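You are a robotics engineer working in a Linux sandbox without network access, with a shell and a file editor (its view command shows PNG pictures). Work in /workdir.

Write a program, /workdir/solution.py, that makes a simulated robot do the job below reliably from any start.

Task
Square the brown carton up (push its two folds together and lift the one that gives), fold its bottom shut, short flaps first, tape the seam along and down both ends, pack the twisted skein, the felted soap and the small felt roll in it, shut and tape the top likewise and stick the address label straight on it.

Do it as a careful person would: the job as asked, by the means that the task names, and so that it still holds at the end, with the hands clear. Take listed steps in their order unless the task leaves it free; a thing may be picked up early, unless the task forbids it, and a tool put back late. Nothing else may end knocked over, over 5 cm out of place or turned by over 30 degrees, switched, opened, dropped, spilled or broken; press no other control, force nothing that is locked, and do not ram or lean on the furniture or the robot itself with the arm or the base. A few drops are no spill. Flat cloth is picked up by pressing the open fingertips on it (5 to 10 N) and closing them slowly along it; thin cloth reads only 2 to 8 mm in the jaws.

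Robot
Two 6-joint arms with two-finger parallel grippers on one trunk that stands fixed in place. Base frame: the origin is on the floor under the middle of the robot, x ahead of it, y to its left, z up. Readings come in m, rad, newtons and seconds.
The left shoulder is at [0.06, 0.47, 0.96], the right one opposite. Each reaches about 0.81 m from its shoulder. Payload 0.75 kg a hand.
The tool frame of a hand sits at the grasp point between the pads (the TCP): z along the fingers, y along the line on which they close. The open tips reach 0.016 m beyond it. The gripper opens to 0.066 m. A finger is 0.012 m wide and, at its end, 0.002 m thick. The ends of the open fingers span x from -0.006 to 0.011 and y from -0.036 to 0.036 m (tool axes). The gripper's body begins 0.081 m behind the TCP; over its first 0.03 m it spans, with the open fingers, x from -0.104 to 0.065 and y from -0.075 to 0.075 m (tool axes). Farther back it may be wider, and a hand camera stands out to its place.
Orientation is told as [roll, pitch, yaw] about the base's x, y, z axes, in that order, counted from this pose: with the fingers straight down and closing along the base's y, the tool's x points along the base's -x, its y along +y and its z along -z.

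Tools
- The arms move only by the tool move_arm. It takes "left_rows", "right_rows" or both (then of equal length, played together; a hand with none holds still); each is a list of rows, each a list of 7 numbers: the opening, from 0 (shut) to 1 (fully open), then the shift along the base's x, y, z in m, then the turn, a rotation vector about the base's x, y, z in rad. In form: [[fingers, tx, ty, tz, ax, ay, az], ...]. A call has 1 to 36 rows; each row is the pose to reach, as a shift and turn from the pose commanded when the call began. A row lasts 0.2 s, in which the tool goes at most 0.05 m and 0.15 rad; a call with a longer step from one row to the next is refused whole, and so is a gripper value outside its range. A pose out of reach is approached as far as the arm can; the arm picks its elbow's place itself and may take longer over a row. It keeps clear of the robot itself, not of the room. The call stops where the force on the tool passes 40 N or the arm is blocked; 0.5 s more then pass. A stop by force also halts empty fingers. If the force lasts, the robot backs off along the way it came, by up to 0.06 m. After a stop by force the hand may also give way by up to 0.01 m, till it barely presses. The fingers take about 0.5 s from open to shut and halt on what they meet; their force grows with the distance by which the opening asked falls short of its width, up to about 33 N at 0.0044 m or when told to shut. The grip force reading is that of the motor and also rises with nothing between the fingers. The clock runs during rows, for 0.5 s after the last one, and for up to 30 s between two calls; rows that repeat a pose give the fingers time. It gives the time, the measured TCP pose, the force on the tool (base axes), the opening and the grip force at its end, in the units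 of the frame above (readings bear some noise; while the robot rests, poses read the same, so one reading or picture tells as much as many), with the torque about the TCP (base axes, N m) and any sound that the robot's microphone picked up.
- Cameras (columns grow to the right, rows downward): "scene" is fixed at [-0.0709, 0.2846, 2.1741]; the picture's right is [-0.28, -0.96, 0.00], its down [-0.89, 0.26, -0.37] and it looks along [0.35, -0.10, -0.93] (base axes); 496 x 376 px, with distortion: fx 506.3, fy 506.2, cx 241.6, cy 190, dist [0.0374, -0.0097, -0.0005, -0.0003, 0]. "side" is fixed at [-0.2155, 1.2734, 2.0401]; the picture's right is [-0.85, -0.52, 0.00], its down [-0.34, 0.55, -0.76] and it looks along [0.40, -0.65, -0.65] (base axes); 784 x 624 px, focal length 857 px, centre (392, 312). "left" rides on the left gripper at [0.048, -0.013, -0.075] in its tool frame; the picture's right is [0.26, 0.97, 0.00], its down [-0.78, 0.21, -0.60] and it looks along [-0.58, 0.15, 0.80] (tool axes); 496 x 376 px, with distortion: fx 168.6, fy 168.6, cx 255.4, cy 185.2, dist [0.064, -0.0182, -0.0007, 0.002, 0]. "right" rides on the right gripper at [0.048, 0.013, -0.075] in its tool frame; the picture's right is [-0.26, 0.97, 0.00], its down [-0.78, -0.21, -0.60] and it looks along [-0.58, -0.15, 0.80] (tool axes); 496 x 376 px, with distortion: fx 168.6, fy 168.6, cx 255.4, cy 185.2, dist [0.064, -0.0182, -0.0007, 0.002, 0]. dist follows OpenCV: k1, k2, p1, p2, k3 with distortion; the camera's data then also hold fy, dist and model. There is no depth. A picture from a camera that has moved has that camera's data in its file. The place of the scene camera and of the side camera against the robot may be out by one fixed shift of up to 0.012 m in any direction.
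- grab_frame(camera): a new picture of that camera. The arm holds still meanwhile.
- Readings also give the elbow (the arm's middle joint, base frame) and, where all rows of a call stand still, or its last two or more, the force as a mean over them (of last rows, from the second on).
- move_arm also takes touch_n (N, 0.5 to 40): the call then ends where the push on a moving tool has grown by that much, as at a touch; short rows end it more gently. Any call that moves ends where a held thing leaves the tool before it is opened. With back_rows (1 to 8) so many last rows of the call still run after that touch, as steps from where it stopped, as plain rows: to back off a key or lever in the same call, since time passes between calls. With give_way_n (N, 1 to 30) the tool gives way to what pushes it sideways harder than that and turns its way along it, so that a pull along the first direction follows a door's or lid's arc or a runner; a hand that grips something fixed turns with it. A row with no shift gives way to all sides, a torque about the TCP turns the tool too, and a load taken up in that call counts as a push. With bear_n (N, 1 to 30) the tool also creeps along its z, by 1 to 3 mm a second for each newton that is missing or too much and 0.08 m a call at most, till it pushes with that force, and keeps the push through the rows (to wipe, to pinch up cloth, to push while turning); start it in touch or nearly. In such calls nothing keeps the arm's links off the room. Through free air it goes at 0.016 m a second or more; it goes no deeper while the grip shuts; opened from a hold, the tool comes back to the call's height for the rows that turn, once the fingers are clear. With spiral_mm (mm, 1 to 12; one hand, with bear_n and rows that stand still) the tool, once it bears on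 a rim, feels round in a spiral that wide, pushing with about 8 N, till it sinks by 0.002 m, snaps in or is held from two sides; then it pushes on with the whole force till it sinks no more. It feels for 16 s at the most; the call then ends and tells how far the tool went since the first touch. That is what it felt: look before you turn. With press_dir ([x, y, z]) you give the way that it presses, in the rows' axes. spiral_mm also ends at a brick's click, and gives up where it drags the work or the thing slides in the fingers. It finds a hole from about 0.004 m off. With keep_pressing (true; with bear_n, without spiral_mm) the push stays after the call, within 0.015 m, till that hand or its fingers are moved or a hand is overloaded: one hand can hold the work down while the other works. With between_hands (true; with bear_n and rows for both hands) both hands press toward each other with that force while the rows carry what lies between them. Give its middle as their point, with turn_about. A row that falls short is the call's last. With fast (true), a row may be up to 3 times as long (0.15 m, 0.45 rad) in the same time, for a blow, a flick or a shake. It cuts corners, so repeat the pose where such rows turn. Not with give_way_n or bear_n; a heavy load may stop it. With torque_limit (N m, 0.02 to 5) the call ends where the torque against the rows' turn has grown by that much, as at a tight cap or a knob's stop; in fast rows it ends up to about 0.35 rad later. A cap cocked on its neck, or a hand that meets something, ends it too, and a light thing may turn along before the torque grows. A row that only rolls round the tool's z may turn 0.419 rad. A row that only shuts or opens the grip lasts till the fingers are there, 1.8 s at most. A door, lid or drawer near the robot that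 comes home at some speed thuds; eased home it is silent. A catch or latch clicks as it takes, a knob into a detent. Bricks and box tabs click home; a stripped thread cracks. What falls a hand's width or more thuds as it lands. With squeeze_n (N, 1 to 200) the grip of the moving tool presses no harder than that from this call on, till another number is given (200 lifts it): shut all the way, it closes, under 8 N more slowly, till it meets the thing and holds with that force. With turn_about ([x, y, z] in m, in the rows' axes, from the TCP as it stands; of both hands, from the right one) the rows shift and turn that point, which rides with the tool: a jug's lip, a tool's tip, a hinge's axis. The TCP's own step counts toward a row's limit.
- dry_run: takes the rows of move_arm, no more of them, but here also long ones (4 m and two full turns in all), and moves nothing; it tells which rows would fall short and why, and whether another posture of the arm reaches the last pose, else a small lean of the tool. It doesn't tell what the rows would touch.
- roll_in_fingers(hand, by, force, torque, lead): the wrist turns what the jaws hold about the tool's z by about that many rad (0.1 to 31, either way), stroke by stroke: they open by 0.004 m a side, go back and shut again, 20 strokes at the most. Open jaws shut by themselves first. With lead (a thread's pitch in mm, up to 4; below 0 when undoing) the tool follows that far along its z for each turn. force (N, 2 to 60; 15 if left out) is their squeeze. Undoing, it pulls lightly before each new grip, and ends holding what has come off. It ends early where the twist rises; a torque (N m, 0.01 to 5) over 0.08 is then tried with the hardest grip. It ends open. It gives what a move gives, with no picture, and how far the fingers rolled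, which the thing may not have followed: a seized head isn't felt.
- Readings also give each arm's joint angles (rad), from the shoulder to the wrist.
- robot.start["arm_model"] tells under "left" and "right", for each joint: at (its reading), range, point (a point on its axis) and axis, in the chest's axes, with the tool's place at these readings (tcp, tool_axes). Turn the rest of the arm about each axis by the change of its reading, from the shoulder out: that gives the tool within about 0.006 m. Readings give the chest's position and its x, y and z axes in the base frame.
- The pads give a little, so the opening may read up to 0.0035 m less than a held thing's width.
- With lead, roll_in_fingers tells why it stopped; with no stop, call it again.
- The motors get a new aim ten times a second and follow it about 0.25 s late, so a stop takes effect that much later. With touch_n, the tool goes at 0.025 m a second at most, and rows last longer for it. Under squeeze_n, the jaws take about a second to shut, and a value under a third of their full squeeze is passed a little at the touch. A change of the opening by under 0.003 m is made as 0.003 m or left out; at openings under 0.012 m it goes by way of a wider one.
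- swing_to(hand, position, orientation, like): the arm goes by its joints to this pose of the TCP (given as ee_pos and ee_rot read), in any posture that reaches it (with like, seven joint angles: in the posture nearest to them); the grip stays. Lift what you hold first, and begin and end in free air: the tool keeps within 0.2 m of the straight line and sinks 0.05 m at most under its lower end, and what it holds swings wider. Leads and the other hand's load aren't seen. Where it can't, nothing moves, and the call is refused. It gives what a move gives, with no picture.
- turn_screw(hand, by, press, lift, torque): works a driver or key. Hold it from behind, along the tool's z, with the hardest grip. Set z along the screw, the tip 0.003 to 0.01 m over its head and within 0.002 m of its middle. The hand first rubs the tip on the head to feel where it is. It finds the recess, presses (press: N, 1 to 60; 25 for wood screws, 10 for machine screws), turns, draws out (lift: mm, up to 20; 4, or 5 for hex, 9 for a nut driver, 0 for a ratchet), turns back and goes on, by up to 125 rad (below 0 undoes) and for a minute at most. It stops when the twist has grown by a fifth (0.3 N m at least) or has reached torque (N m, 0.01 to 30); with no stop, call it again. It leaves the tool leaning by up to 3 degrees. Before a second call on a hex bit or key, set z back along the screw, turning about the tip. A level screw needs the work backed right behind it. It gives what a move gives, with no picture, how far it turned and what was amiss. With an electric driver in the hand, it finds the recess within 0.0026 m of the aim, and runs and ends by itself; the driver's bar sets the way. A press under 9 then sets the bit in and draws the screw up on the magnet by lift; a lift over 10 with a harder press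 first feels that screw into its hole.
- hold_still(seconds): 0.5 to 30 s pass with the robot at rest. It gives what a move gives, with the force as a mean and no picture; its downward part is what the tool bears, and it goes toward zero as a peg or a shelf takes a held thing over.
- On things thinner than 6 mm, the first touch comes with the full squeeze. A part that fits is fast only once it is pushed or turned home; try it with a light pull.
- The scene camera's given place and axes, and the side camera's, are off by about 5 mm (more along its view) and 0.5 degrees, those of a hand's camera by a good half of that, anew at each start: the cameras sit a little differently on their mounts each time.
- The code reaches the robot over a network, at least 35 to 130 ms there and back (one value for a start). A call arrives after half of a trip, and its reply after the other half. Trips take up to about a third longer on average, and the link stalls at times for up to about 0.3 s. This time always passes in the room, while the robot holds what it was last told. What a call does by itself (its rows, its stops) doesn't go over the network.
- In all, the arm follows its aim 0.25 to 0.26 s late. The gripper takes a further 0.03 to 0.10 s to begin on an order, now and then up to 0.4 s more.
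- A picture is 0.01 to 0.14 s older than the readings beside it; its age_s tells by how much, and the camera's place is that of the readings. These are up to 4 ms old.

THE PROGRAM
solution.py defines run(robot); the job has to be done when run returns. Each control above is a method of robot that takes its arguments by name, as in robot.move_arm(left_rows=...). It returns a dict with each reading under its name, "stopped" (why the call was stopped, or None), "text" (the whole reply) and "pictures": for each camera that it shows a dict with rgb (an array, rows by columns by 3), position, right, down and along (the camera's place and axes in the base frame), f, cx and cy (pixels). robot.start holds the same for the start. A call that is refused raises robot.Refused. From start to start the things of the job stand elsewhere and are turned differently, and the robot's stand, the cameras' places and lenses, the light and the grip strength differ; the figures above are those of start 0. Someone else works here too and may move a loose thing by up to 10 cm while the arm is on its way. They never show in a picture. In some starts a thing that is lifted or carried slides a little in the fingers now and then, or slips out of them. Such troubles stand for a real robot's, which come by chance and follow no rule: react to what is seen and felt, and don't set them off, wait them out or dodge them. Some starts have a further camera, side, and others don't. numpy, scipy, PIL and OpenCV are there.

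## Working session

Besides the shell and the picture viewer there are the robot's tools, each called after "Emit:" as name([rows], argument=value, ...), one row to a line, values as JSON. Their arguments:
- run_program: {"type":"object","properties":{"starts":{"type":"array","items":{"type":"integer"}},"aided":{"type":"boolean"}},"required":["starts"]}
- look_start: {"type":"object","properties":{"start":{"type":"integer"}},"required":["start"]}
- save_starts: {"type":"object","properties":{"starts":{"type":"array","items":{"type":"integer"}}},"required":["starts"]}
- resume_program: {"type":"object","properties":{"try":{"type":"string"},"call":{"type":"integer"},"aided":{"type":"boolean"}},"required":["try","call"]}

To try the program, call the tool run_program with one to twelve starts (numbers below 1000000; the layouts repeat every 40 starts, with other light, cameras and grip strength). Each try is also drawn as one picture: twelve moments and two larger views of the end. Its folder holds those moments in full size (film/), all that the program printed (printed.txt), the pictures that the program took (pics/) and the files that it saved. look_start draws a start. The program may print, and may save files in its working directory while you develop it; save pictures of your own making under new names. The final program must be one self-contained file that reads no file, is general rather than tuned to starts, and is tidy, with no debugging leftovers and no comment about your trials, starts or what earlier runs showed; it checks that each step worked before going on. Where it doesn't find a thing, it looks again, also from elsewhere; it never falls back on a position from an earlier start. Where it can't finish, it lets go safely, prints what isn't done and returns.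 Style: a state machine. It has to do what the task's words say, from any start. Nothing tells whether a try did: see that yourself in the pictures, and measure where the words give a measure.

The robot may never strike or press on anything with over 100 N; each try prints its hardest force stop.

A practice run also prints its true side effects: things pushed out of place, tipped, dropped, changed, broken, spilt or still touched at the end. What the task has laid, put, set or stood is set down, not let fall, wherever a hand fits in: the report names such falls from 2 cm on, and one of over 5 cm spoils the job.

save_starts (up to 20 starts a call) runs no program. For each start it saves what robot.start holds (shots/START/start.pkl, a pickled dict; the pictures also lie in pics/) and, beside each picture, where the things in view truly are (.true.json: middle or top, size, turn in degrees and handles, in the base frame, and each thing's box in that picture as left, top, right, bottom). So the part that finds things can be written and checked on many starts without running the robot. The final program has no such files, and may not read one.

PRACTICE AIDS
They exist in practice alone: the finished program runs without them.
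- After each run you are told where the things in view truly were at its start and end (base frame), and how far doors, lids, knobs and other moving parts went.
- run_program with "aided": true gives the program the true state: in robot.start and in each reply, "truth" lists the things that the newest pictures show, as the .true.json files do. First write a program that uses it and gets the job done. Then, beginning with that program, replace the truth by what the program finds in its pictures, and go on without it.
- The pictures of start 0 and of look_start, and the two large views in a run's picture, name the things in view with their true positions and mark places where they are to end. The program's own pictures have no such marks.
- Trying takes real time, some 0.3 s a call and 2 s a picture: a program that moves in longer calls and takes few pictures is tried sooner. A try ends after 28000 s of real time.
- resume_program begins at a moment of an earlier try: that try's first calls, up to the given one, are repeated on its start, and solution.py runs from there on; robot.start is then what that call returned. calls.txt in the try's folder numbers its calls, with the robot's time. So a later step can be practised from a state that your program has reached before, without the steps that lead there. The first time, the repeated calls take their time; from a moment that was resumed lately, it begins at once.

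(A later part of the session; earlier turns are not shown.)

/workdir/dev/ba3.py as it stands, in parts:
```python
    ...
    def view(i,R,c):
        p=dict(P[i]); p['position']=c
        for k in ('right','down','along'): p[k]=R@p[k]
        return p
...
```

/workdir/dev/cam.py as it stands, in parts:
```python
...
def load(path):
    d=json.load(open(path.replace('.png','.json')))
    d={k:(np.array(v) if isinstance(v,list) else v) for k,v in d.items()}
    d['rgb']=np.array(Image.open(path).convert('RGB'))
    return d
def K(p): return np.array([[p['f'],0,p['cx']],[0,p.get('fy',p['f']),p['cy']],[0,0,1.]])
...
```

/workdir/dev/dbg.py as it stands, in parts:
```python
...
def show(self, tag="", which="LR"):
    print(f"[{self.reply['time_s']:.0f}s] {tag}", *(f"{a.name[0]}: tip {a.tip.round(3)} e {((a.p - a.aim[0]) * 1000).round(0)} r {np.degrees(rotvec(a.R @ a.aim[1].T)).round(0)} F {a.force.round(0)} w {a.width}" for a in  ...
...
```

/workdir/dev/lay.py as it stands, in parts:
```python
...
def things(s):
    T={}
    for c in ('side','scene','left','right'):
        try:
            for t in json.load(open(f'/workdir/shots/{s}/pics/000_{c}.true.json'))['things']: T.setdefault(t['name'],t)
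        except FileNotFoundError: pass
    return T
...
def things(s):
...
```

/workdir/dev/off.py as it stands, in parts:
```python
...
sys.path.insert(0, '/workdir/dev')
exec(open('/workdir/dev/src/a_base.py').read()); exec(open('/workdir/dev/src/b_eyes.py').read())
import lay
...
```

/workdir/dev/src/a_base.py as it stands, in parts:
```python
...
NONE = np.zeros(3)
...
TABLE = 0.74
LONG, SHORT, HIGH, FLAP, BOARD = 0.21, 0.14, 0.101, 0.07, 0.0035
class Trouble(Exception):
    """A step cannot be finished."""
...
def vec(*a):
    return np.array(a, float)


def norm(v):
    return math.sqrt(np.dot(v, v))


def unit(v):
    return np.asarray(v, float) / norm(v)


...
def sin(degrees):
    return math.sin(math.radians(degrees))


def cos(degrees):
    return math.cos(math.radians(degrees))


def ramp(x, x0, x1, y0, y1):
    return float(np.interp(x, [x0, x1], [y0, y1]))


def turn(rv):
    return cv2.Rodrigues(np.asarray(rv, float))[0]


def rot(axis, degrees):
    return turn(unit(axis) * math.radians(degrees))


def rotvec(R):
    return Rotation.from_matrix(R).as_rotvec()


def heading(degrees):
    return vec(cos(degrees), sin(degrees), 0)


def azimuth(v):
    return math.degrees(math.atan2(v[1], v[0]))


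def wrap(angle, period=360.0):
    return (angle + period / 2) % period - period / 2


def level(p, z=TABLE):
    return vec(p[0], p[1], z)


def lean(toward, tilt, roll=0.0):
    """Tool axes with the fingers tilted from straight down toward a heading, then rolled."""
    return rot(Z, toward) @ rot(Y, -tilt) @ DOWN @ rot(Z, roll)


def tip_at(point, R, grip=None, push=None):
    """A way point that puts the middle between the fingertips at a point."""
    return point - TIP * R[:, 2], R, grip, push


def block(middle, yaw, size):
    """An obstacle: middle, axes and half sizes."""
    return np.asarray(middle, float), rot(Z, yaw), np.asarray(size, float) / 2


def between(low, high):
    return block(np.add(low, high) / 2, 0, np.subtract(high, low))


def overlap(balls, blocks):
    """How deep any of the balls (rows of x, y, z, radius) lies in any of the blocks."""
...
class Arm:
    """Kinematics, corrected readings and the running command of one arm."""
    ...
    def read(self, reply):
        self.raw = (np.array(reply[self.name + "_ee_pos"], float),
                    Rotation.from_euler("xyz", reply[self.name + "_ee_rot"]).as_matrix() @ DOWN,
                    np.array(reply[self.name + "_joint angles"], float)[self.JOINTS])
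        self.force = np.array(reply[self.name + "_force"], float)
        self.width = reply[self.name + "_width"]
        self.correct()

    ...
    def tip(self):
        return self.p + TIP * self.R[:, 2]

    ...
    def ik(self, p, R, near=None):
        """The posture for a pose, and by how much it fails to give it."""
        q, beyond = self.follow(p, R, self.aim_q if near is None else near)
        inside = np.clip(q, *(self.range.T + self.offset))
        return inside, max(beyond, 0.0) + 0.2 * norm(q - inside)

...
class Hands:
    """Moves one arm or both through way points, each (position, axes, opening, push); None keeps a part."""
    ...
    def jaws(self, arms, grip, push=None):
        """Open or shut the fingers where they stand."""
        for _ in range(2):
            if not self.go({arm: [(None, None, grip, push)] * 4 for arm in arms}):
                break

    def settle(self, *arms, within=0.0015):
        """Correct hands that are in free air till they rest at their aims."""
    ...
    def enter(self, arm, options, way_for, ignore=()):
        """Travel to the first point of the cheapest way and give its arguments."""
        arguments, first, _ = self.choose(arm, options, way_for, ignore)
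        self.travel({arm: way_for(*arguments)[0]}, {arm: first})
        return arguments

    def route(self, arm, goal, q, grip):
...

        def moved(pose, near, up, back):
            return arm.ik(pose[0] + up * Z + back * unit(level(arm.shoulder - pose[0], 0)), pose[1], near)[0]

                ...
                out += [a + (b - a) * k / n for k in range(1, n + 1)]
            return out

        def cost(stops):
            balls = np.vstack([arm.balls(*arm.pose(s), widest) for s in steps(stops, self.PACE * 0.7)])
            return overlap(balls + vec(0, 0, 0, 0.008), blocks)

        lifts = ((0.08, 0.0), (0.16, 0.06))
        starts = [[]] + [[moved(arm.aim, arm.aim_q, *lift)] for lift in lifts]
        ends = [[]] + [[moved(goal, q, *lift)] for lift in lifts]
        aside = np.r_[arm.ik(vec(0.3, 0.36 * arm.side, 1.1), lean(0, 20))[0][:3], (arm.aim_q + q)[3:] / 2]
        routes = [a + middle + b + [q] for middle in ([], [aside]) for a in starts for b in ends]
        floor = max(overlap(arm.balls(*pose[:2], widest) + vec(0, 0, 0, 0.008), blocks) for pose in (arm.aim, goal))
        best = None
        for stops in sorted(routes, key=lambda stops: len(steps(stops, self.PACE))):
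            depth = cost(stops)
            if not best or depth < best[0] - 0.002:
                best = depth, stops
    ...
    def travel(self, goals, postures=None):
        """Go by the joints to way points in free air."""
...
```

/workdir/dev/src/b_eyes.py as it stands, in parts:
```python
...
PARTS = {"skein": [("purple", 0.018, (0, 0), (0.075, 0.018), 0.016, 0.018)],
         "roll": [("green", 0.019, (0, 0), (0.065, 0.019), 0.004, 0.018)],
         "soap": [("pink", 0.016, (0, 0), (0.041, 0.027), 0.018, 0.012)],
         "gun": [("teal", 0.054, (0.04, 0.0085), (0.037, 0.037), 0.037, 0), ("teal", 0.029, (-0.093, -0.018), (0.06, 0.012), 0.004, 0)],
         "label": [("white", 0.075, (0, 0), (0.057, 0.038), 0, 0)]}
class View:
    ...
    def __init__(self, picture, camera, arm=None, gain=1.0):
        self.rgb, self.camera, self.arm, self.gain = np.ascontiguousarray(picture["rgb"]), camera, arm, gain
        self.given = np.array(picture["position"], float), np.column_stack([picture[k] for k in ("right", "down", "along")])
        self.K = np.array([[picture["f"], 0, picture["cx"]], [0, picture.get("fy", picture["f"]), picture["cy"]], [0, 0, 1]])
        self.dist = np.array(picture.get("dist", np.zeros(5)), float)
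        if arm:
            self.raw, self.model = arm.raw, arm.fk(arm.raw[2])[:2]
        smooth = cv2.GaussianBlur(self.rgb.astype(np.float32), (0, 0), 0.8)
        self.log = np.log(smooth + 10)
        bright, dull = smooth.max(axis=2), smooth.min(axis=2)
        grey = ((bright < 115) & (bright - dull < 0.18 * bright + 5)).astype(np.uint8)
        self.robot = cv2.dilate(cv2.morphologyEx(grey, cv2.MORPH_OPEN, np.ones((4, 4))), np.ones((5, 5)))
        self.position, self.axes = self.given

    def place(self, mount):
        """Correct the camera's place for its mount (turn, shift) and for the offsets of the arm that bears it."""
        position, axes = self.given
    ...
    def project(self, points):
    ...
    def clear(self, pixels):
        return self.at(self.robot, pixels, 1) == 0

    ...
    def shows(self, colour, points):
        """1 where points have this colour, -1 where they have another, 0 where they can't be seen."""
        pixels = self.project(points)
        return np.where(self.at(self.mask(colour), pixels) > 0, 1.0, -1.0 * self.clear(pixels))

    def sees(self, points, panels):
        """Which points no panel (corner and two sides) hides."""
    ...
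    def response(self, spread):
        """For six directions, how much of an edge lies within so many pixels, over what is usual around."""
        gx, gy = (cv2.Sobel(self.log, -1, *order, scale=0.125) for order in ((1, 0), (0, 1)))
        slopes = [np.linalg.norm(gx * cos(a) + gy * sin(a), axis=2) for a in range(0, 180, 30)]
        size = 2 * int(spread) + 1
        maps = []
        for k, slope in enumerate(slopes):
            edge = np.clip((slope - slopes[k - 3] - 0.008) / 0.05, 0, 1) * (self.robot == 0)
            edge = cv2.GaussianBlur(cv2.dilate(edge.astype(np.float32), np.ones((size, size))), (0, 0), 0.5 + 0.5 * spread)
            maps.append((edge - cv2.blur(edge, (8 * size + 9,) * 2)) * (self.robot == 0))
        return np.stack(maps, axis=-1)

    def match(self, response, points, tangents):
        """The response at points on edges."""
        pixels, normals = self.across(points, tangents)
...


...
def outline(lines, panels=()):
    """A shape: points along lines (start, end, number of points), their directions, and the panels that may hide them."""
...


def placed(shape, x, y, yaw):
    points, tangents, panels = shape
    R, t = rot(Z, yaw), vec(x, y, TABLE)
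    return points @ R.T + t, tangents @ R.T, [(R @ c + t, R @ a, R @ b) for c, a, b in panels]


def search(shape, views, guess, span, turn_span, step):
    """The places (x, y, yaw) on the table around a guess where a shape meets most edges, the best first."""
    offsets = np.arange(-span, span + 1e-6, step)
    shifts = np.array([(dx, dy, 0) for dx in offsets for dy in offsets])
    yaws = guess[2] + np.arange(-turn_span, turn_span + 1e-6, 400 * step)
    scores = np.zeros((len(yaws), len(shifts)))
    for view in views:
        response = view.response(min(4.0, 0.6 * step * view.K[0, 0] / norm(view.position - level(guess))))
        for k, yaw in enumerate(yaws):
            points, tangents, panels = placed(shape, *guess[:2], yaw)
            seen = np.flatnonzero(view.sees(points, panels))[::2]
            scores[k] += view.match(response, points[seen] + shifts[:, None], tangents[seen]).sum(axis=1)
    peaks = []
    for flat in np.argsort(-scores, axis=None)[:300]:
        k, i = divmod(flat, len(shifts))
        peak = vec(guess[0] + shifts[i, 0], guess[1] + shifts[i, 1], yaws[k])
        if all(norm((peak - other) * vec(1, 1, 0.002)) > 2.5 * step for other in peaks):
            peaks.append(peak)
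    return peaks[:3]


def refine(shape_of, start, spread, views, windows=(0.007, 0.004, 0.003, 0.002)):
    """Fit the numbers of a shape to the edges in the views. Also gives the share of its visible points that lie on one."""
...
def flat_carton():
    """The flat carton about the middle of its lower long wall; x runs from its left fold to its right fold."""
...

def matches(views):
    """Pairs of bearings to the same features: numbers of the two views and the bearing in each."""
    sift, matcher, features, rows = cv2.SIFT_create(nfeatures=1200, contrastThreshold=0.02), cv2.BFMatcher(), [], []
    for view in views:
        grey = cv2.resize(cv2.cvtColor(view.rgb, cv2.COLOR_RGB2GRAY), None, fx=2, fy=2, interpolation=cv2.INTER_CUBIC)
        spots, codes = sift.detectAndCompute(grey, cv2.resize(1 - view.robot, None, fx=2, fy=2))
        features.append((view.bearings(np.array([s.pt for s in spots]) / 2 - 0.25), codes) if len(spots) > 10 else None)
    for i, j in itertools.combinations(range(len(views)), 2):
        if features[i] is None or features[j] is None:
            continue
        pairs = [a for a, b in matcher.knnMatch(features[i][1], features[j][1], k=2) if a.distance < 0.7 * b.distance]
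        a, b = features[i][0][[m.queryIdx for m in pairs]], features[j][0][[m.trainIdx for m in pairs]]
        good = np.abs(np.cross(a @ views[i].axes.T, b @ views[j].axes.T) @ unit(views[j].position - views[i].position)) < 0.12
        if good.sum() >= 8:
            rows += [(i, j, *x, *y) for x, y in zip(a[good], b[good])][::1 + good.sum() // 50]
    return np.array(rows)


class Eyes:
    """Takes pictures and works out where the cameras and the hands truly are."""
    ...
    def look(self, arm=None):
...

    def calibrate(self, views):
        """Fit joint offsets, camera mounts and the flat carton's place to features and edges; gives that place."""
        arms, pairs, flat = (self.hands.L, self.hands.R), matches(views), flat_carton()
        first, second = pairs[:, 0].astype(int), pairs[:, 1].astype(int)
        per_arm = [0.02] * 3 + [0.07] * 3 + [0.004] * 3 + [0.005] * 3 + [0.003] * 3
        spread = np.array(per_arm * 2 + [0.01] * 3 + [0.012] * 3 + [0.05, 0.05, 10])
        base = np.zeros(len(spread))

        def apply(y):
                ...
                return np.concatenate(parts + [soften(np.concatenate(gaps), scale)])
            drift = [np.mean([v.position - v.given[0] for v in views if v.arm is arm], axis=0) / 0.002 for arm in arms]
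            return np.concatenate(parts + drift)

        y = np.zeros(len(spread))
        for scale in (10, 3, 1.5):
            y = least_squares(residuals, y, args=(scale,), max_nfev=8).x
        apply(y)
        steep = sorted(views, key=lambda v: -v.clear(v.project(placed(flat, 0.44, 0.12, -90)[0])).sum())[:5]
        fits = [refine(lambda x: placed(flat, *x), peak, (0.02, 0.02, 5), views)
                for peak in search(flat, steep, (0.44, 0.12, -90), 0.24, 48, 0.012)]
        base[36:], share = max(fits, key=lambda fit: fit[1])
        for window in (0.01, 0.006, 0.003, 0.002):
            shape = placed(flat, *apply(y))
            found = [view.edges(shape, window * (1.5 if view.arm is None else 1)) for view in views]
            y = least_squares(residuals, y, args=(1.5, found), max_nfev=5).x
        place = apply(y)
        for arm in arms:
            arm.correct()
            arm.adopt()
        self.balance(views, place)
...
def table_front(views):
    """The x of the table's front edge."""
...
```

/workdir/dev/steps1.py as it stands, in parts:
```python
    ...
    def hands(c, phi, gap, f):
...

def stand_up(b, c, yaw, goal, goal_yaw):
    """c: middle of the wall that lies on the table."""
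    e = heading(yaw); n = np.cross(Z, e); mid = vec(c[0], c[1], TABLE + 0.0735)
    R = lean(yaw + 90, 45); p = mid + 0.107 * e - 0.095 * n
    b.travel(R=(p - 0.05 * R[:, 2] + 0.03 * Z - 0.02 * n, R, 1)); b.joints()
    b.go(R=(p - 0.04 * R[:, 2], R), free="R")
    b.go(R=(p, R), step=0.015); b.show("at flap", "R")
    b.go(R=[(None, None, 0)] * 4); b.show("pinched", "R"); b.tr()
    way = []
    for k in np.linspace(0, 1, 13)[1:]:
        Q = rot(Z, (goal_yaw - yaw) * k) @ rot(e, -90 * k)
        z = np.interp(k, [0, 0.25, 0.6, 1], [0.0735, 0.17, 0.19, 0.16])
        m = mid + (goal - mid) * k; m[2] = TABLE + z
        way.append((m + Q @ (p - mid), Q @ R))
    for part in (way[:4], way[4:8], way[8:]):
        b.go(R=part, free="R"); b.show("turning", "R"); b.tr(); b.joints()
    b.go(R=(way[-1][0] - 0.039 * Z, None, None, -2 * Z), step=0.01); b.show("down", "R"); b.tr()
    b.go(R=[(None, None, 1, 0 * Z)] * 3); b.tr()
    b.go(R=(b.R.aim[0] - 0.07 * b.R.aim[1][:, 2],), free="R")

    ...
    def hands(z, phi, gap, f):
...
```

```bash
cd /workdir; python3 - <<'E'
s=open('dev/src/b_eyes.py').read()
s=s.replace('''        self.position, self.axes = self.given

''','''        self.position, self.axes = self.given
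        self.responses = {}

''',1)
s=s.replace('''        gx, gy = (cv2.Sobel(''','''        if spread in self.responses:
            return self.responses[spread]
        gx, gy = (cv2.Sobel(''')
s=s.replace('''        return np.stack(maps, axis=-1)
''','''        return self.responses.setdefault(spread, np.stack(maps, axis=-1))
''')
s=s.replace("response = view.response(min(4.0, 0.6 * step * view.K[0, 0] / norm(view.position - level(guess))))","response = view.response(min(4, int(0.6 * step * view.K[0, 0] / norm(view.position - level(guess)))))")
s=s.replace('''def placed(shape, x, y, yaw):
    points, tangents, panels = shape
    R, t = rot(Z, yaw), vec(x, y, TABLE)
    return points @ R.T + t, tangents @ R.T, [(R @ c + t, R @ a, R @ b) for c, a, b in panels]
''','''def moved(shape, t, R):
    points, tangents, panels = shape
    return points @ R.T + t, tangents @ R.T, [(R @ c + t, R @ a, R @ b) for c, a, b in panels]


def placed(shape, x, y, yaw):
    return moved(shape, vec(x, y, TABLE), rot(Z, yaw))
''')
s=s.replace('''def matches(views):''','''def find_flat(views, guess, span, turn_span):
    """The place of the flat carton, and how well it shows."""
    flat = flat_carton()
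    best = sorted(views, key=lambda v: -v.clear(v.project(placed(flat, *guess)[0])).sum())[:5]
    return max((refine(lambda x: placed(flat, *x), peak, (0.02, 0.02, 5), views)
                for peak in search(flat, best, guess, span, turn_span, 0.012)), key=lambda fit: fit[1])


FAR, LEFT, NEAR, RIGHT = range(4)


class Carton:
    """The squared carton. Its numbers: x, y, heading of the far end, shear, and the angles of the upper flaps."""

    # How it is turned from standing, how high the middle of its walls lies and how far it reaches below that.
    POSES = {"lying": (rot(X, 90), 0.074, 0.1205), "bottom up": (np.eye(3), 0.1215, 0.1205),
             "on end": (rot(Y, 90), 0.109, 0.052), "upright": (np.eye(3), 0.052, 0.052)}

    def __init__(self, pose, x, y, yaw, shear=0.0):
        self.pose, self.numbers = pose, vec(x, y, yaw, shear, 0, 0, 0, 0)
        self.attitude, self.lift, self.foot = self.POSES[pose]

    @property
    def middle(self):
        return level(self.numbers, TABLE + self.lift)

    @property
    def top(self):
        return self.middle + 0.053 * Z

    @property
    def yaw(self):
        return self.numbers[2]

    @property
    def flaps(self):
        return self.numbers[4:]

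    @staticmethod
    def creases(shear):
        """For each flap: the middle of its crease, half the crease's run, and the direction into the carton."""
        end, across = (LONG / 2 + 0.002) * X, (SHORT / 2 + 0.002) * heading(90 + shear)
        return [(k * middle + (HIGH / 2 - lower) * Z, k * run, k * inward) for k in (1, -1)
                for middle, run, inward, lower in ((end, across, -heading(shear), 0.004), (across, end, -Y, 0.0))]

    def crease(self, flap):
        """The middle of a crease, its direction, the direction into the carton and that of the flap when it stands."""
        axes, (middle, run, inward) = rot(Z, self.yaw) @ self.attitude, self.creases(self.numbers[3])[flap]
        return self.middle + axes @ middle, axes @ unit(run), axes @ inward, axes @ Z

    def on_flap(self, flap, angle, radius, off=0.0):
        """A point so far from the crease and so far off the outer face."""
        middle, _, inward, up = self.crease(flap)
        return middle + (radius * sin(angle) - off * cos(angle)) * inward + (radius * cos(angle) + off * sin(angle)) * up

    def shape(self, numbers, only=None):
        """Its edges, or only those of one flap."""
        lines, panels, creases = [], [], self.creases(numbers[3])
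        for flap, (middle, run, inward) in enumerate(creases):
            angle, n = numbers[4 + flap], round(norm(run) / 0.008)
            out, half, foot = FLAP * (sin(angle) * inward + cos(angle) * Z), run - BOARD * unit(run), level(middle, -self.foot)
            panels += [(middle - half, 2 * half, out), (foot - run, 2 * run, middle - foot)]
            if only in (None, flap):
                lines += [(middle + out - half, middle + out + half, n)]
                lines += [(middle + k * half + 0.15 * out, middle + k * half + out, 5) for k in (1, -1)]
            if only is None:
                corner = foot + run * (-1) ** flap - 0.0012 * (inward + creases[(flap + 1) % 4][2])
                lines += [(foot - run - 0.0017 * inward, foot + run - 0.0017 * inward, n), (middle - half, middle + half, n // 2),
                          (corner, level(corner, HIGH / 2), round((self.foot + HIGH / 2) / 0.013))]
        lift = self.lift * (cos(numbers[3]) if self.pose == "lying" else 1.0)
        return placed(moved(outline(lines, panels), lift * Z, self.attitude), *numbers[:3])

    def blocks(self):
        return [(c + (a + b) / 2, np.column_stack([unit(a), unit(b), unit(np.cross(a, b))]), vec(norm(a), norm(b), BOARD) / 2)
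                for c, a, b in self.shape(self.numbers)[2]]

    def fit(self, views, span, doubt):
        """Its numbers as the views show them, and how well they show. doubt: how far each flap's angle may be out."""
        def scan(numbers, index, offsets, only):
            def score(offset):
                points, tangents, panels = self.shape(numbers + offset * np.eye(8)[index], only)
                return sum(v.match(v.response(1 if v.arm else 0), points, tangents)[v.sees(points, panels)].sum() for v in views)
            numbers[index] += max(offsets, key=score)

        fits, body = [], moved(self.shape(np.r_[0, 0, 0, self.numbers[3:]]), -TABLE * Z, np.eye(3))
        for peak in search(body, views, self.numbers[:3], span, 8 + 200 * span, 0.006 if span < 0.05 else 0.012):
            numbers = refine(self.shape, np.r_[peak, self.numbers[3:]], (0.02, 0.02, 8, 15) + (1,) * 4, views, (0.012, 0.008))[0]
            for flap in np.flatnonzero(doubt):
                scan(numbers, 4 + flap, np.arange(-doubt[flap], doubt[flap] + 1, 4.0), flap)
            fits.append(refine(self.shape, numbers, (0.02, 0.02, 8, 10) + (8,) * 4, views, (0.005, 0.003, 0.002)))
        return max(fits, key=lambda fit: fit[1])


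def matches(views):''')
s=s.replace('''        steep = sorted(views, key=lambda v: -v.clear(v.project(placed(flat, 0.44, 0.12, -90)[0])).sum())[:5]
        fits = [refine(lambda x: placed(flat, *x), peak, (0.02, 0.02, 5), views)
                for peak in search(flat, steep, (0.44, 0.12, -90), 0.24, 48, 0.012)]
        base[36:], share = max(fits, key=lambda fit: fit[1])
''','''        base[36:], share = find_flat(views, (0.44, 0.12, -90), 0.24, 48)
''')
s=s.replace('''    def calibrate(self, views):''','''    def look_all(self):
        return [self.look(self.hands.L), self.look(self.hands.R), self.look()]

    def calibrate(self, views):''')
open('dev/src/b_eyes.py','w').write(s)
s=open('dev/src/a_base.py').read()
s=s.replace("        def moved(pose, near, up, back):","        def raised(pose, near, up, back):").replace("[[moved(arm.aim","[[raised(arm.aim").replace("[[moved(goal","[[raised(goal")
open('dev/src/a_base.py','w').write(s)
E
cat > dev/src/c_job.py <<'E'


# ---------------------------------------------------------------- the job

SEAM = -27.0
ITEMS = ("skein", "roll", "soap")
SIZES = {"skein": (0.15, 0.038, 0.037), "roll": (0.13, 0.037, 0.038), "soap": (0.082, 0.054, 0.032)}
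# Where the left hand looks from at first (x, y, z, heading, tilt, roll); the right hand mirrors it.
SURVEY = [(0.30, 0.42, 1.02, 0, 15, 0), (0.33, 0.45, 0.98, -50, 30, 0), (0.34, 0.33, 1.0, -60, 45, 50),
          (0.33, 0.22, 0.98, -30, 20, 90), (0.28, 0.18, 1.0, -20, 35, 0), (0.32, 0.17, 0.96, -50, 40, -60),
          (0.30, 0.20, 1.0, 20, 35, -40), (0.33, 0.30, 0.97, 40, 25, 0), (0.27, 0.33, 1.03, -15, 45, 0),
          (0.2, 0.27, 1.04, -10, 20, 0)]


def apart(a, b):
    """How far two places (x, y, yaw) differ, with a turn counted 0.1 m from its middle."""
    return norm(np.subtract(a[:2], b[:2])) + 0.1 * abs(math.radians(wrap(a[2] - b[2], 180)))


def footprint(name, place):
    """The blocks that a thing fills."""
    parts = {"gun": [((0.04, 0.0085), (0.104, 0.104, 0.058)), ((-0.09, -0.018), (0.13, 0.024, 0.046)), ((0.12, -0.035), (0.07, 0.06, 0.054))],
             "label": [((0.026, 0), (0.13, 0.12, 0.075))]}.get(name) or [((0, 0), SIZES[name])]
    return [block(level(place) + rot(Z, place[2]) @ vec(*middle, size[2] / 2), place[2], size) for middle, size in parts]


class Job:
    """A state machine: each state does one step, checks it and names the next state."""

    def __init__(self, robot):
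        self.hands = Hands(robot)
        self.L, self.R, self.eyes = self.hands.L, self.hands.R, Eyes(self.hands)
        self.go, self.solid = self.hands.go, self.hands.solid
        self.places, self.flat, self.carton, self.front = {}, None, None, 0.2

    # ------------------------------------------------------------ looking

    def lookout(self, arm, target, bearing=105, rise=42, away=0.27):
        """A pose from which the hand's camera has a target clear of the fingers."""
        toward = bearing * arm.side
        return target + away * (cos(rise) * heading(toward) + sin(rise) * Z), lean(toward + 180, 78 - rise), 1, NONE

    def note(self, name, place):
        self.places[name], self.solid[name] = place, footprint(name, place)

    def watch(self, *arms, doubt=(24, 24, 24, 24)):
        """Find the carton anew; these arms are free to go and look."""
        for bearing, span in ((105, 0.03), (135, 0.13), (80, 0.13)):
            if arms:
                self.hands.travel({arm: self.lookout(arm, self.carton.middle, bearing) for arm in arms})
            numbers, share = self.carton.fit(self.eyes.look_all(), span, doubt)
            if share > 0.45:
                self.carton.numbers = numbers
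                self.solid["carton"] = self.carton.blocks()
                return
        raise Trouble("the carton does not stand as it should")

    def watch_flat(self):
        """Find the flat carton anew; tells whether it lies where it was thought to."""
        before, views = self.flat, self.eyes.look_all()
        for span, turn_span in ((0.024, 10), (0.132, 38)):
            self.flat, share = find_flat(views, before, span, turn_span)
            if share > 0.6:
                break
        return apart(before, self.flat) < 0.008

    def survey(self):
        """Look round with both hands, calibrate on what is seen and find the things."""
        self.solid["back"], views = [between((0.5, -1, 0), (1, 1, 1.04))], []
        for x, y, z, toward, tilt, roll in SURVEY:
            self.hands.travel({arm: (vec(x, y * arm.side, z), lean(toward * arm.side, tilt, roll * arm.side), 1)
                               for arm in (self.L, self.R)})
            views += [self.eyes.look(self.L), self.eyes.look(self.R)]
        views.append(self.eyes.look())
        self.flat, share = self.eyes.calibrate(views)
        if share < 0.55:
            return "survey"
        self.front = table_front(views)
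        self.solid["back"] = [between((self.front + 0.35, -0.02, 0), (1, 0.7, 1.04)), between((self.front + 0.49, -1, 0), (1, 1, 1.1))]
        for name in PARTS:
            side = 1 if name in ITEMS else -1
            place, score = spot(name, [v for v in views if not v.arm or v.arm.side == side], (self.front + 0.2, 0.36 * side), 0.3)
            if score < 0.4:
                return "survey"
            self.note(name, place)
        return "make_room"

    # ------------------------------------------------------------ squaring the carton

    def work_place(self):
        """Where the carton is to stand: within reach of both arms, between the tape gun and the things to pack."""
        left = min([self.places[name][1] for name in ITEMS if name in self.solid], default=1.0)
        return vec(max(0.37, self.front + 0.075), max(min(0.02, left - 0.2), self.places["gun"][1] + 0.185), SEAM)

    def crowding(self, place, fingers=True):
        """How much the flat carton, and the fingers at its folds, would run into other things at this place."""
        spots = [(x, y, 0.012) for x in (-0.097, -0.04, 0.18, 0.237) for y in np.linspace(-0.113, 0.113, 7)]
        spots += [(-0.128, y, 0.022) for y in (-0.02, 0.02)] * fingers + [(0.272, y, 0.024) for y in (-0.01, 0.01)] * fingers
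        balls = np.array([(*(level(place, TABLE + 0.019) + rot(Z, place[2]) @ vec(x, y, 0)), radius) for x, y, radius in spots])
        return overlap(balls, self.solid["gun"]) + 0.5 * overlap(balls, [b for name in ITEMS for b in self.solid[name]])

    def make_room(self):
        """Slide the flat carton to where both hands get at its folds."""
        def cost(place):
            fold = level(place) + 0.26 * heading(place[2])
            return (10 * self.crowding(place) + 3 * max(0.0, abs(place[0] - x - 0.01) - 0.02) + max(0.0, abs(place[1] - 0.12) - 0.04)
                    + 4 * max(0.0, norm(fold - level(self.R.shoulder)) - 0.58) + 0.004 * max(0.0, abs(place[2] + 86) - 8)
                    + 0.3 * apart(place, self.flat) + 5 * self.crowding((place + self.flat) / 2, False))

        x, start = self.work_place()[0], self.flat
        goal = min((vec(x + dx, start[1] + dy, yaw) for dx in (-0.015, 0, 0.02, 0.04)
                    for dy in np.arange(-0.1, 0.061, 0.01) for yaw in range(-102, -69, 6)), key=cost)
        if cost(start) < cost(goal) + 0.07:
            return "square"

        def drag(along, toward, tilt):
            R, places = lean(toward, tilt), [start + (goal - start) * k for k in (0, 0.5, 1)]
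            way = [tip_at(level(p, TABLE + 0.009) + along * heading(p[2]), rot(Z, p[2] - start[2]) @ R, 1, -7 * Z) for p in places]
            return [(way[0][0] + 0.06 * Z, R, 1, NONE)] + way + [(way[-1][0] + 0.1 * Z, way[-1][1], 1, NONE)]

        options = {arm: [(5 * abs(along - 0.07) + 0.02 * tilt, along, azimuth(level(start) + along * heading(start[2]) - arm.shoulder), tilt)
                         for along in (-0.03, 0.02, 0.07, 0.12, 0.17) for tilt in (0, 6, 12)] for arm in (self.L, self.R)}
        arm = min(options, key=lambda arm: self.hands.choose(arm, options[arm], drag)[2])
        way = drag(*self.hands.enter(arm, options[arm], drag))
        if self.watch_flat():
            self.go({arm: way[1:-1]}, step=0.01)
            self.go({arm: (arm.p + 0.08 * Z, None, None, NONE)})
            self.flat = goal
            self.hands.travel({arm: self.lookout(arm, level(goal) + 0.07 * heading(goal[2]), 130) for arm in (self.L, self.R)})
            self.watch_flat()
        return "make_room"

    def square(self):
        """Push the two folds together, lift the right one, and bend the walls over so that they spring back square."""
        L, R, yaw = self.L, self.R, self.flat[2]
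        e, shift = heading(yaw), np.clip(self.flat[1] - 0.05, 0.05, 0.12)
        left, right = level(self.flat) - 0.121 * e, level(self.flat) + 0.261 * e

        def both(up, inward=0.0, push=0.0):
            return {L: tip_at(left + inward * e + up * Z, lean(yaw, 13), 0.6, push * e),
                    R: tip_at(right - inward * e + up * Z, lean(yaw + 180, 18), 0, -push * e)}

        self.hands.travel({arm: (p, axes, 1) for arm, (p, axes, *_) in both(0.09).items()})
        if not self.watch_flat():
            return "make_room"
        self.go(both(0.02), step=0.02, free=True)
        self.hands.settle(L, R)
        self.go(both(-0.001), step=0.004)
        left[2], right[2] = L.tip[2] + 0.0005, R.tip[2] + 0.0045
        self.go(both(0.0), step=0.005)
        self.go(both(0.0, 0.013, 2), step=0.005)
        left, right = L.tip, R.tip
        ways = {L: [], R: []}
        for angle in (0, 2, 4, 6, 8, 10, 14, 18, 22, 26, 30, 40, 50, 60, 70, 80, 90):
            slide, force = ramp(angle, 30, 90, 0, 1), np.interp(angle, [0, 10, 30, 60, 90], [17, 15, 10, 7, 6])
            arc = SHORT * ((cos(angle) - 1) * e + sin(angle) * Z)
            ways[L].append(tip_at(left + slide * (shift * e + 0.008 * Z), lean(yaw, ramp(angle, 30, 85, 13, 52)), None, force * e))
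            ways[R].append(tip_at(right + slide * (shift * e - 0.025 * Z) + arc, lean(yaw + 180, ramp(angle, 40, 90, 18, 0)), None, -force * e))
        self.go(ways, step=0.01)
        top, middle = R.tip - 0.004 * Z, level(self.flat) + shift * e

        def over(angle, force):
            return tip_at(top + 0.125 * (cos(angle) * e + (sin(angle) - 1) * Z),
                          lean(yaw + 160, ramp(angle, 100, 140, 0, 25), -20), None, force * (-4 * e - 10 * Z))

        self.go({R: tip_at(top, R.aim[1], None, -5 * e - 10 * Z)}, step=0.005)
        self.go({L: [tip_at(L.tip + 0.05 * Z - 0.03 * e, L.aim[1], None, NONE), tip_at(left + 0.19 * Z - 0.1 * e, lean(yaw, 13))]})
        self.go({R: [over(angle, ramp(angle, 90, 120, 1, 0.3)) for angle in range(95, 151, 5)]}, step=0.01)
        self.go({R: [over(angle, 0) for angle in range(150, 69, -10)]}, step=0.02)
        self.go({R: (R.aim[0] + 0.02 * e + 0.1 * Z,)})
        self.carton = Carton("lying", *middle[:2], yaw)
        self.solid["carton"] = self.carton.blocks()
        self.watch(L, R, doubt=(0, 0, 0, 0))
        return "stand_up"

    # ------------------------------------------------------------ holding the carton by a flap

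    def pinch_pose(self, flap, angle, along, tilt, roll, radius=0.05):
        """The pose with a flap between the fingers; they lean by tilt in its plane."""
        _, run, inward, up = self.carton.crease(flap)
        axes = np.column_stack([run, np.cross(up, run), up]) @ lean(0, tilt, roll)
        return self.carton.on_flap(flap, angle, radius) + along * run, rot(np.cross(up, inward), angle) @ axes

    def pinch(self, arm, flap, options, onward=lambda p, R, *more: []):
        """Take hold of a flap. Options: dislike, along, tilt, roll and what more the way onward needs. Gives that way."""
        def way(along, tilt, roll, *more):
            p, R = self.pinch_pose(flap, self.carton.flaps[flap], along, tilt, roll)
            off = self.pinch_pose(flap, self.carton.flaps[flap], along, tilt, roll, 0.11)[0]
            return [(off - 0.02 * R[:, 2], R, 1, NONE), (p, R)] + onward(p, R, *more)

        for _ in range(3):
            poses = way(*self.hands.enter(arm, options, way))
            self.go({arm: poses[1]}, step=0.015)
            self.hands.jaws([arm], 0)
            if 0.001 < arm.width < 0.009:
                return poses[2:]
            self.let_go(arm)
            self.watch(arm, doubt=(48,) * 4)
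        raise Trouble("a flap does not let itself be taken")

    def let_go(self, *arms):
        self.hands.jaws(arms, 1, NONE)
        self.go({arm: (arm.aim[0] - 0.05 * arm.aim[1][:, 2] + 0.025 * Z,) for arm in arms})

    def swing(self, p, R, after, heights):
        """The way of a hand that holds the carton while this turns into another pose; heights are those of its middle."""
        start, axis = self.carton, rotvec(after.attitude @ self.carton.attitude.T)
        way = []
        for k, height in zip(np.linspace(0, 1, len(heights)), heights):
            Q = rot(Z, start.yaw + k * (after.yaw - start.yaw)) @ turn(k * axis) @ rot(Z, -start.yaw)
            way.append((level(start.middle + k * (after.middle - start.middle), TABLE + height) + Q @ (p - start.middle), Q @ R))
        return way

    def set_down(self, arm, way, after):
        self.go({arm: way[:-1]}, step=0.025)
        self.go({arm: (*way[-1], None, -2 * Z)}, step=0.01)
        self.carton, self.solid["carton"] = after, after.blocks()

    def stand_up(self):
        """Take a short bottom flap and stand the carton on its other end."""
        x, y, _ = self.work_place()

        def after(yaw):
            return Carton("bottom up", x, max(y, self.carton.numbers[1] - 0.03), yaw, self.carton.numbers[3])

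        def onward(p, R, yaw):
            return self.swing(p, R, after(yaw), (0.074, 0.13, 0.17, 0.18, 0.185, 0.175, 0.16, 0.1215))

        options = [(0.01 * abs(tilt + 45) + 0.005 * abs(yaw + 70) + 5 * abs(along - 0.015), along, tilt, roll, yaw)
                   for along in (0.015, 0.04) for tilt in (-15, -30, -45) for roll in (0, 180) for yaw in (-70, -85, -100)]
        way = self.pinch(self.R, FAR, options, onward)
        self.set_down(self.R, way, after(azimuth(way[-1][1] @ way[0][1].T @ heading(self.carton.yaw))))
        self.let_go(self.R)
        self.watch(self.L, self.R)
        return "crease_far"
E
cat > dev/src/d_run.py <<'E'


def run(robot):
    job, state = Job(robot), "survey"
    while state != "done":
        state = getattr(job, state)()
E
cat > dev/src/z_dbg.py <<'E'


# ---------------------------------------------------------------- development aids
import pickle, time, os, glob, traceback, json
np.set_printoptions(precision=3, suppress=True, linewidth=200)
CFG = json.load(open("/workdir/tmp/cfg.json"))
LOG = open("log.txt", "w")
def log(*a):
    print(*a, file=LOG, flush=True)
def say(*a):
    print(*a); log(*a)
class Spy:
    Refused = Exception
    def __init__(self, robot):
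        self.robot, self.start, self.n, self.truth, self.last, self.Refused = robot, robot.start, 0, {}, robot.start, robot.Refused
    def move_arm(self, **k):
        self.n += 1; self.last = self.robot.move_arm(**k); return self.last
    def grab_frame(self, **k):
        self.n += 1; r = self.robot.grab_frame(**k)
        self.truth.update({t["name"]: {**t, "n": self.n} for t in r.get("truth", [])}); return r
    def __getstate__(self):
        return {k: v for k, v in self.__dict__.items() if k in ("n", "truth")}
    def fresh(self, age=3):
        return {k: t for k, t in self.truth.items() if t["n"] > self.n - age}
_row = Arm.row
def row(self, p, R, gain):
    miss = self.ik(p, R)[1]
    if miss > 0.002:
        self.missed = max(getattr(self, "missed", 0), miss)
    return _row(self, p, R, gain)
Arm.row = row
_go = Hands.go
def go(self, ways, *a, **k):
    import sys
    n = len(self.heard); f = sys._getframe(1); where = f"{f.f_code.co_name}:{f.f_lineno}"
    r = _go(self, ways, *a, **k)
    log(f" [{self.robot.n} {self.robot.last['time_s']:.0f}s {where}]", *(f"{x.name[0]} {x.tip} e{((x.p - x.aim[0]) * 1000).round().astype(int)} r{np.degrees(norm(rotvec(x.R @ x.aim[1].T))):.0f} F{x.force.round().astype(int)} w{x.width}" for x in ways))
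    for x in ways:
        if getattr(x, "missed", 0):
            (say if x.missed > 0.008 else log)(f"  REACH {where} {x.name} short {x.missed:.3f} to {x.aim[0]} q {x.aim_q.round(2)}"); x.missed = 0.0
    if r and "as much as was asked" not in r:
        say(f"  STOP {self.robot.n} {where}", r[:110])
    if self.heard[n:]:
        log("  ", " | ".join(self.heard[n:])[:200])
    return r
Hands.go = go
_choose = Hands.choose
def choose(self, arm, *a, **k):
    r = _choose(self, arm, *a, **k); (say if r[2] > 2.5 else log)(f"  choose {arm.name}", [round(float(v), 3) for v in r[0]], r[1].round(1), f"{r[2]:.2f}"); return r
Hands.choose = choose
SPY = [None]
def dump(tag, views, *more):
    pickle.dump(([(v.rgb, v.camera, v.position, v.axes, v.K, v.dist, v.gain) for v in views], SPY[0].fresh(len(views)), *more), open(f"{tag}{SPY[0].n:03d}.pkl", "wb"))
def carton_error(c, numbers, T):
    k = Carton(c.pose, 0, 0, 0); k.numbers = numbers; out = []
    for f in range(4):
        m = k.crease(f)[0]
        t = min((t for n, t in T.items() if n.endswith("flap")), key=lambda t: norm(m - t["pivot"]), default=None)
        out.append("?" if not t or norm(m - t["pivot"]) > 0.045 else f"{'{:.0f},{:.0f},{:.0f}'.format(*((m - t['pivot']) * 1000))}@{numbers[4 + f]:.0f}/{t['now']:.0f}")
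    return " ".join(out)
_fit = Carton.fit
def fit(self, views, span, doubt):
    t0 = time.process_time(); numbers, share = _fit(self, views, span, doubt)
    dump("fit", views, self.pose, self.numbers.copy(), span, doubt, numbers)
    (say if CFG.get("fits") or share < 0.45 else log)(f"  fit {SPY[0].n} {self.pose} {numbers[0]:.3f} {numbers[1]:.3f} {numbers[2]:.0f} sh{numbers[3]:.0f} q{share:.2f}", carton_error(self, numbers, SPY[0].fresh()), f"{time.process_time() - t0:.0f}s")
    return numbers, share
Carton.fit = fit
_find_flat = find_flat
def find_flat(views, *a):
    p, share = _find_flat(views, *a); t = SPY[0].fresh(len(views)).get("brown carton")
    log("  flat", p, f"{share:.2f}", t and (t["centre"], t["yaw"])); return p, share
NAMES = dict(skein='twisted skein', roll='small felt roll', soap='felted soap', gun='teal tape gun', label='address label')
_spot = spot
def spot(name, views, *a, **k):
    p, score = _spot(name, views, *a, **k); t = SPY[0].fresh(len(views) * 2).get(NAMES[name])
    if len(views) < 5: dump("spot", views, name, a, p)
    log("  spot", name, p, f"{score:.2f}", t and f"err {((p[:2] - t['centre'][:2]) * 1000).round()} {wrap(p[2] - t['yaw'] - 90 * (name == 'label'), 180):.0f}"); return p, score
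def key(r):
    return np.r_[r["left_ee_pos"], r["right_ee_pos"], r["left_ee_rot"], r["right_ee_rot"], r["time_s"] * 0.002]
def run(robot):
    spy = SPY[0] = Spy(robot); job, state = Job(spy), "survey"
    if robot.start["time_s"] > 1:
        f = min(sorted(glob.glob("/workdir/runs/*/state*.key"), reverse=True), key=lambda f: round(norm(np.loadtxt(f) - key(robot.start)), 3))
        state, old = unpack(open(f[:-3] + "pkl", "rb").read()); print("resumed", f[14:], state, f"{norm(np.loadtxt(f) - key(robot.start)):.3f}")
        spy.n, spy.truth = old.hands.robot.n, old.hands.robot.truth; old.hands.robot = spy
        old.go = old.hands.go; job.__dict__.update(old.__dict__)
    trail, seen = [], {}
    try:
        while state != "done" and hasattr(job, state):
            open(f"state{spy.n:03d}.pkl", "wb").write(pack((state, job))); np.savetxt(f"state{spy.n:03d}.key", key(spy.last))
            log("==", state, spy.n); trail.append(f"{state}@{spy.n}"); seen[state] = seen.get(state, 0) + 1
            if seen[state] > 4 or state == CFG.get("stop") and seen[state] >= CFG.get("nth", 1) and len(trail) > 1:
                break
            state = getattr(job, state)()
    except Exception:
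        say(traceback.format_exc()[-500:])
    print(" ".join(trail), "->", state)
import io
CLASSES = dict(Job=Job, Hands=Hands, Arm=Arm, Eyes=Eyes, Carton=Carton, Spy=Spy)
def pack(x):
    class P(pickle.Pickler):
        def persistent_id(self, o):
            return o.__name__ if isinstance(o, type) and o in CLASSES.values() else None
    go_, x[1].go = x[1].go, None
    b = io.BytesIO(); P(b).dump(x); x[1].go = go_; return b.getvalue()
def unpack(b):
    class U(pickle.Unpickler):
        def persistent_load(self, i):
            return CLASSES[i]
    return U(io.BytesIO(b)).load()
E
cat > dev/mk.sh <<'E'
#!/bin/bash
# usage: mk.sh '{"stop":"state"}'   builds the debug program;  mk.sh final   builds the plain one
cd /workdir/dev/src
if [ "$1" = final ]; then cat a_base.py b_eyes.py c_job.py d_run.py > /workdir/solution.py
else echo "${1:-{\}}" > /workdir/tmp/cfg.json; cat a_base.py b_eyes.py c_job.py d_run.py z_dbg.py > /workdir/solution.py; fi
python3 -m pyflakes /workdir/solution.py 2>/dev/null | grep -v redefinition; python3 -m py_compile /workdir/solution.py
E
chmod +x dev/mk.sh; dev/mk.sh '{"fits":1}'; cat tmp/cfg.json; python3 -m pyflakes --version
```

```text
{"fits":1}
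python3.13: No module named pyflakes
```

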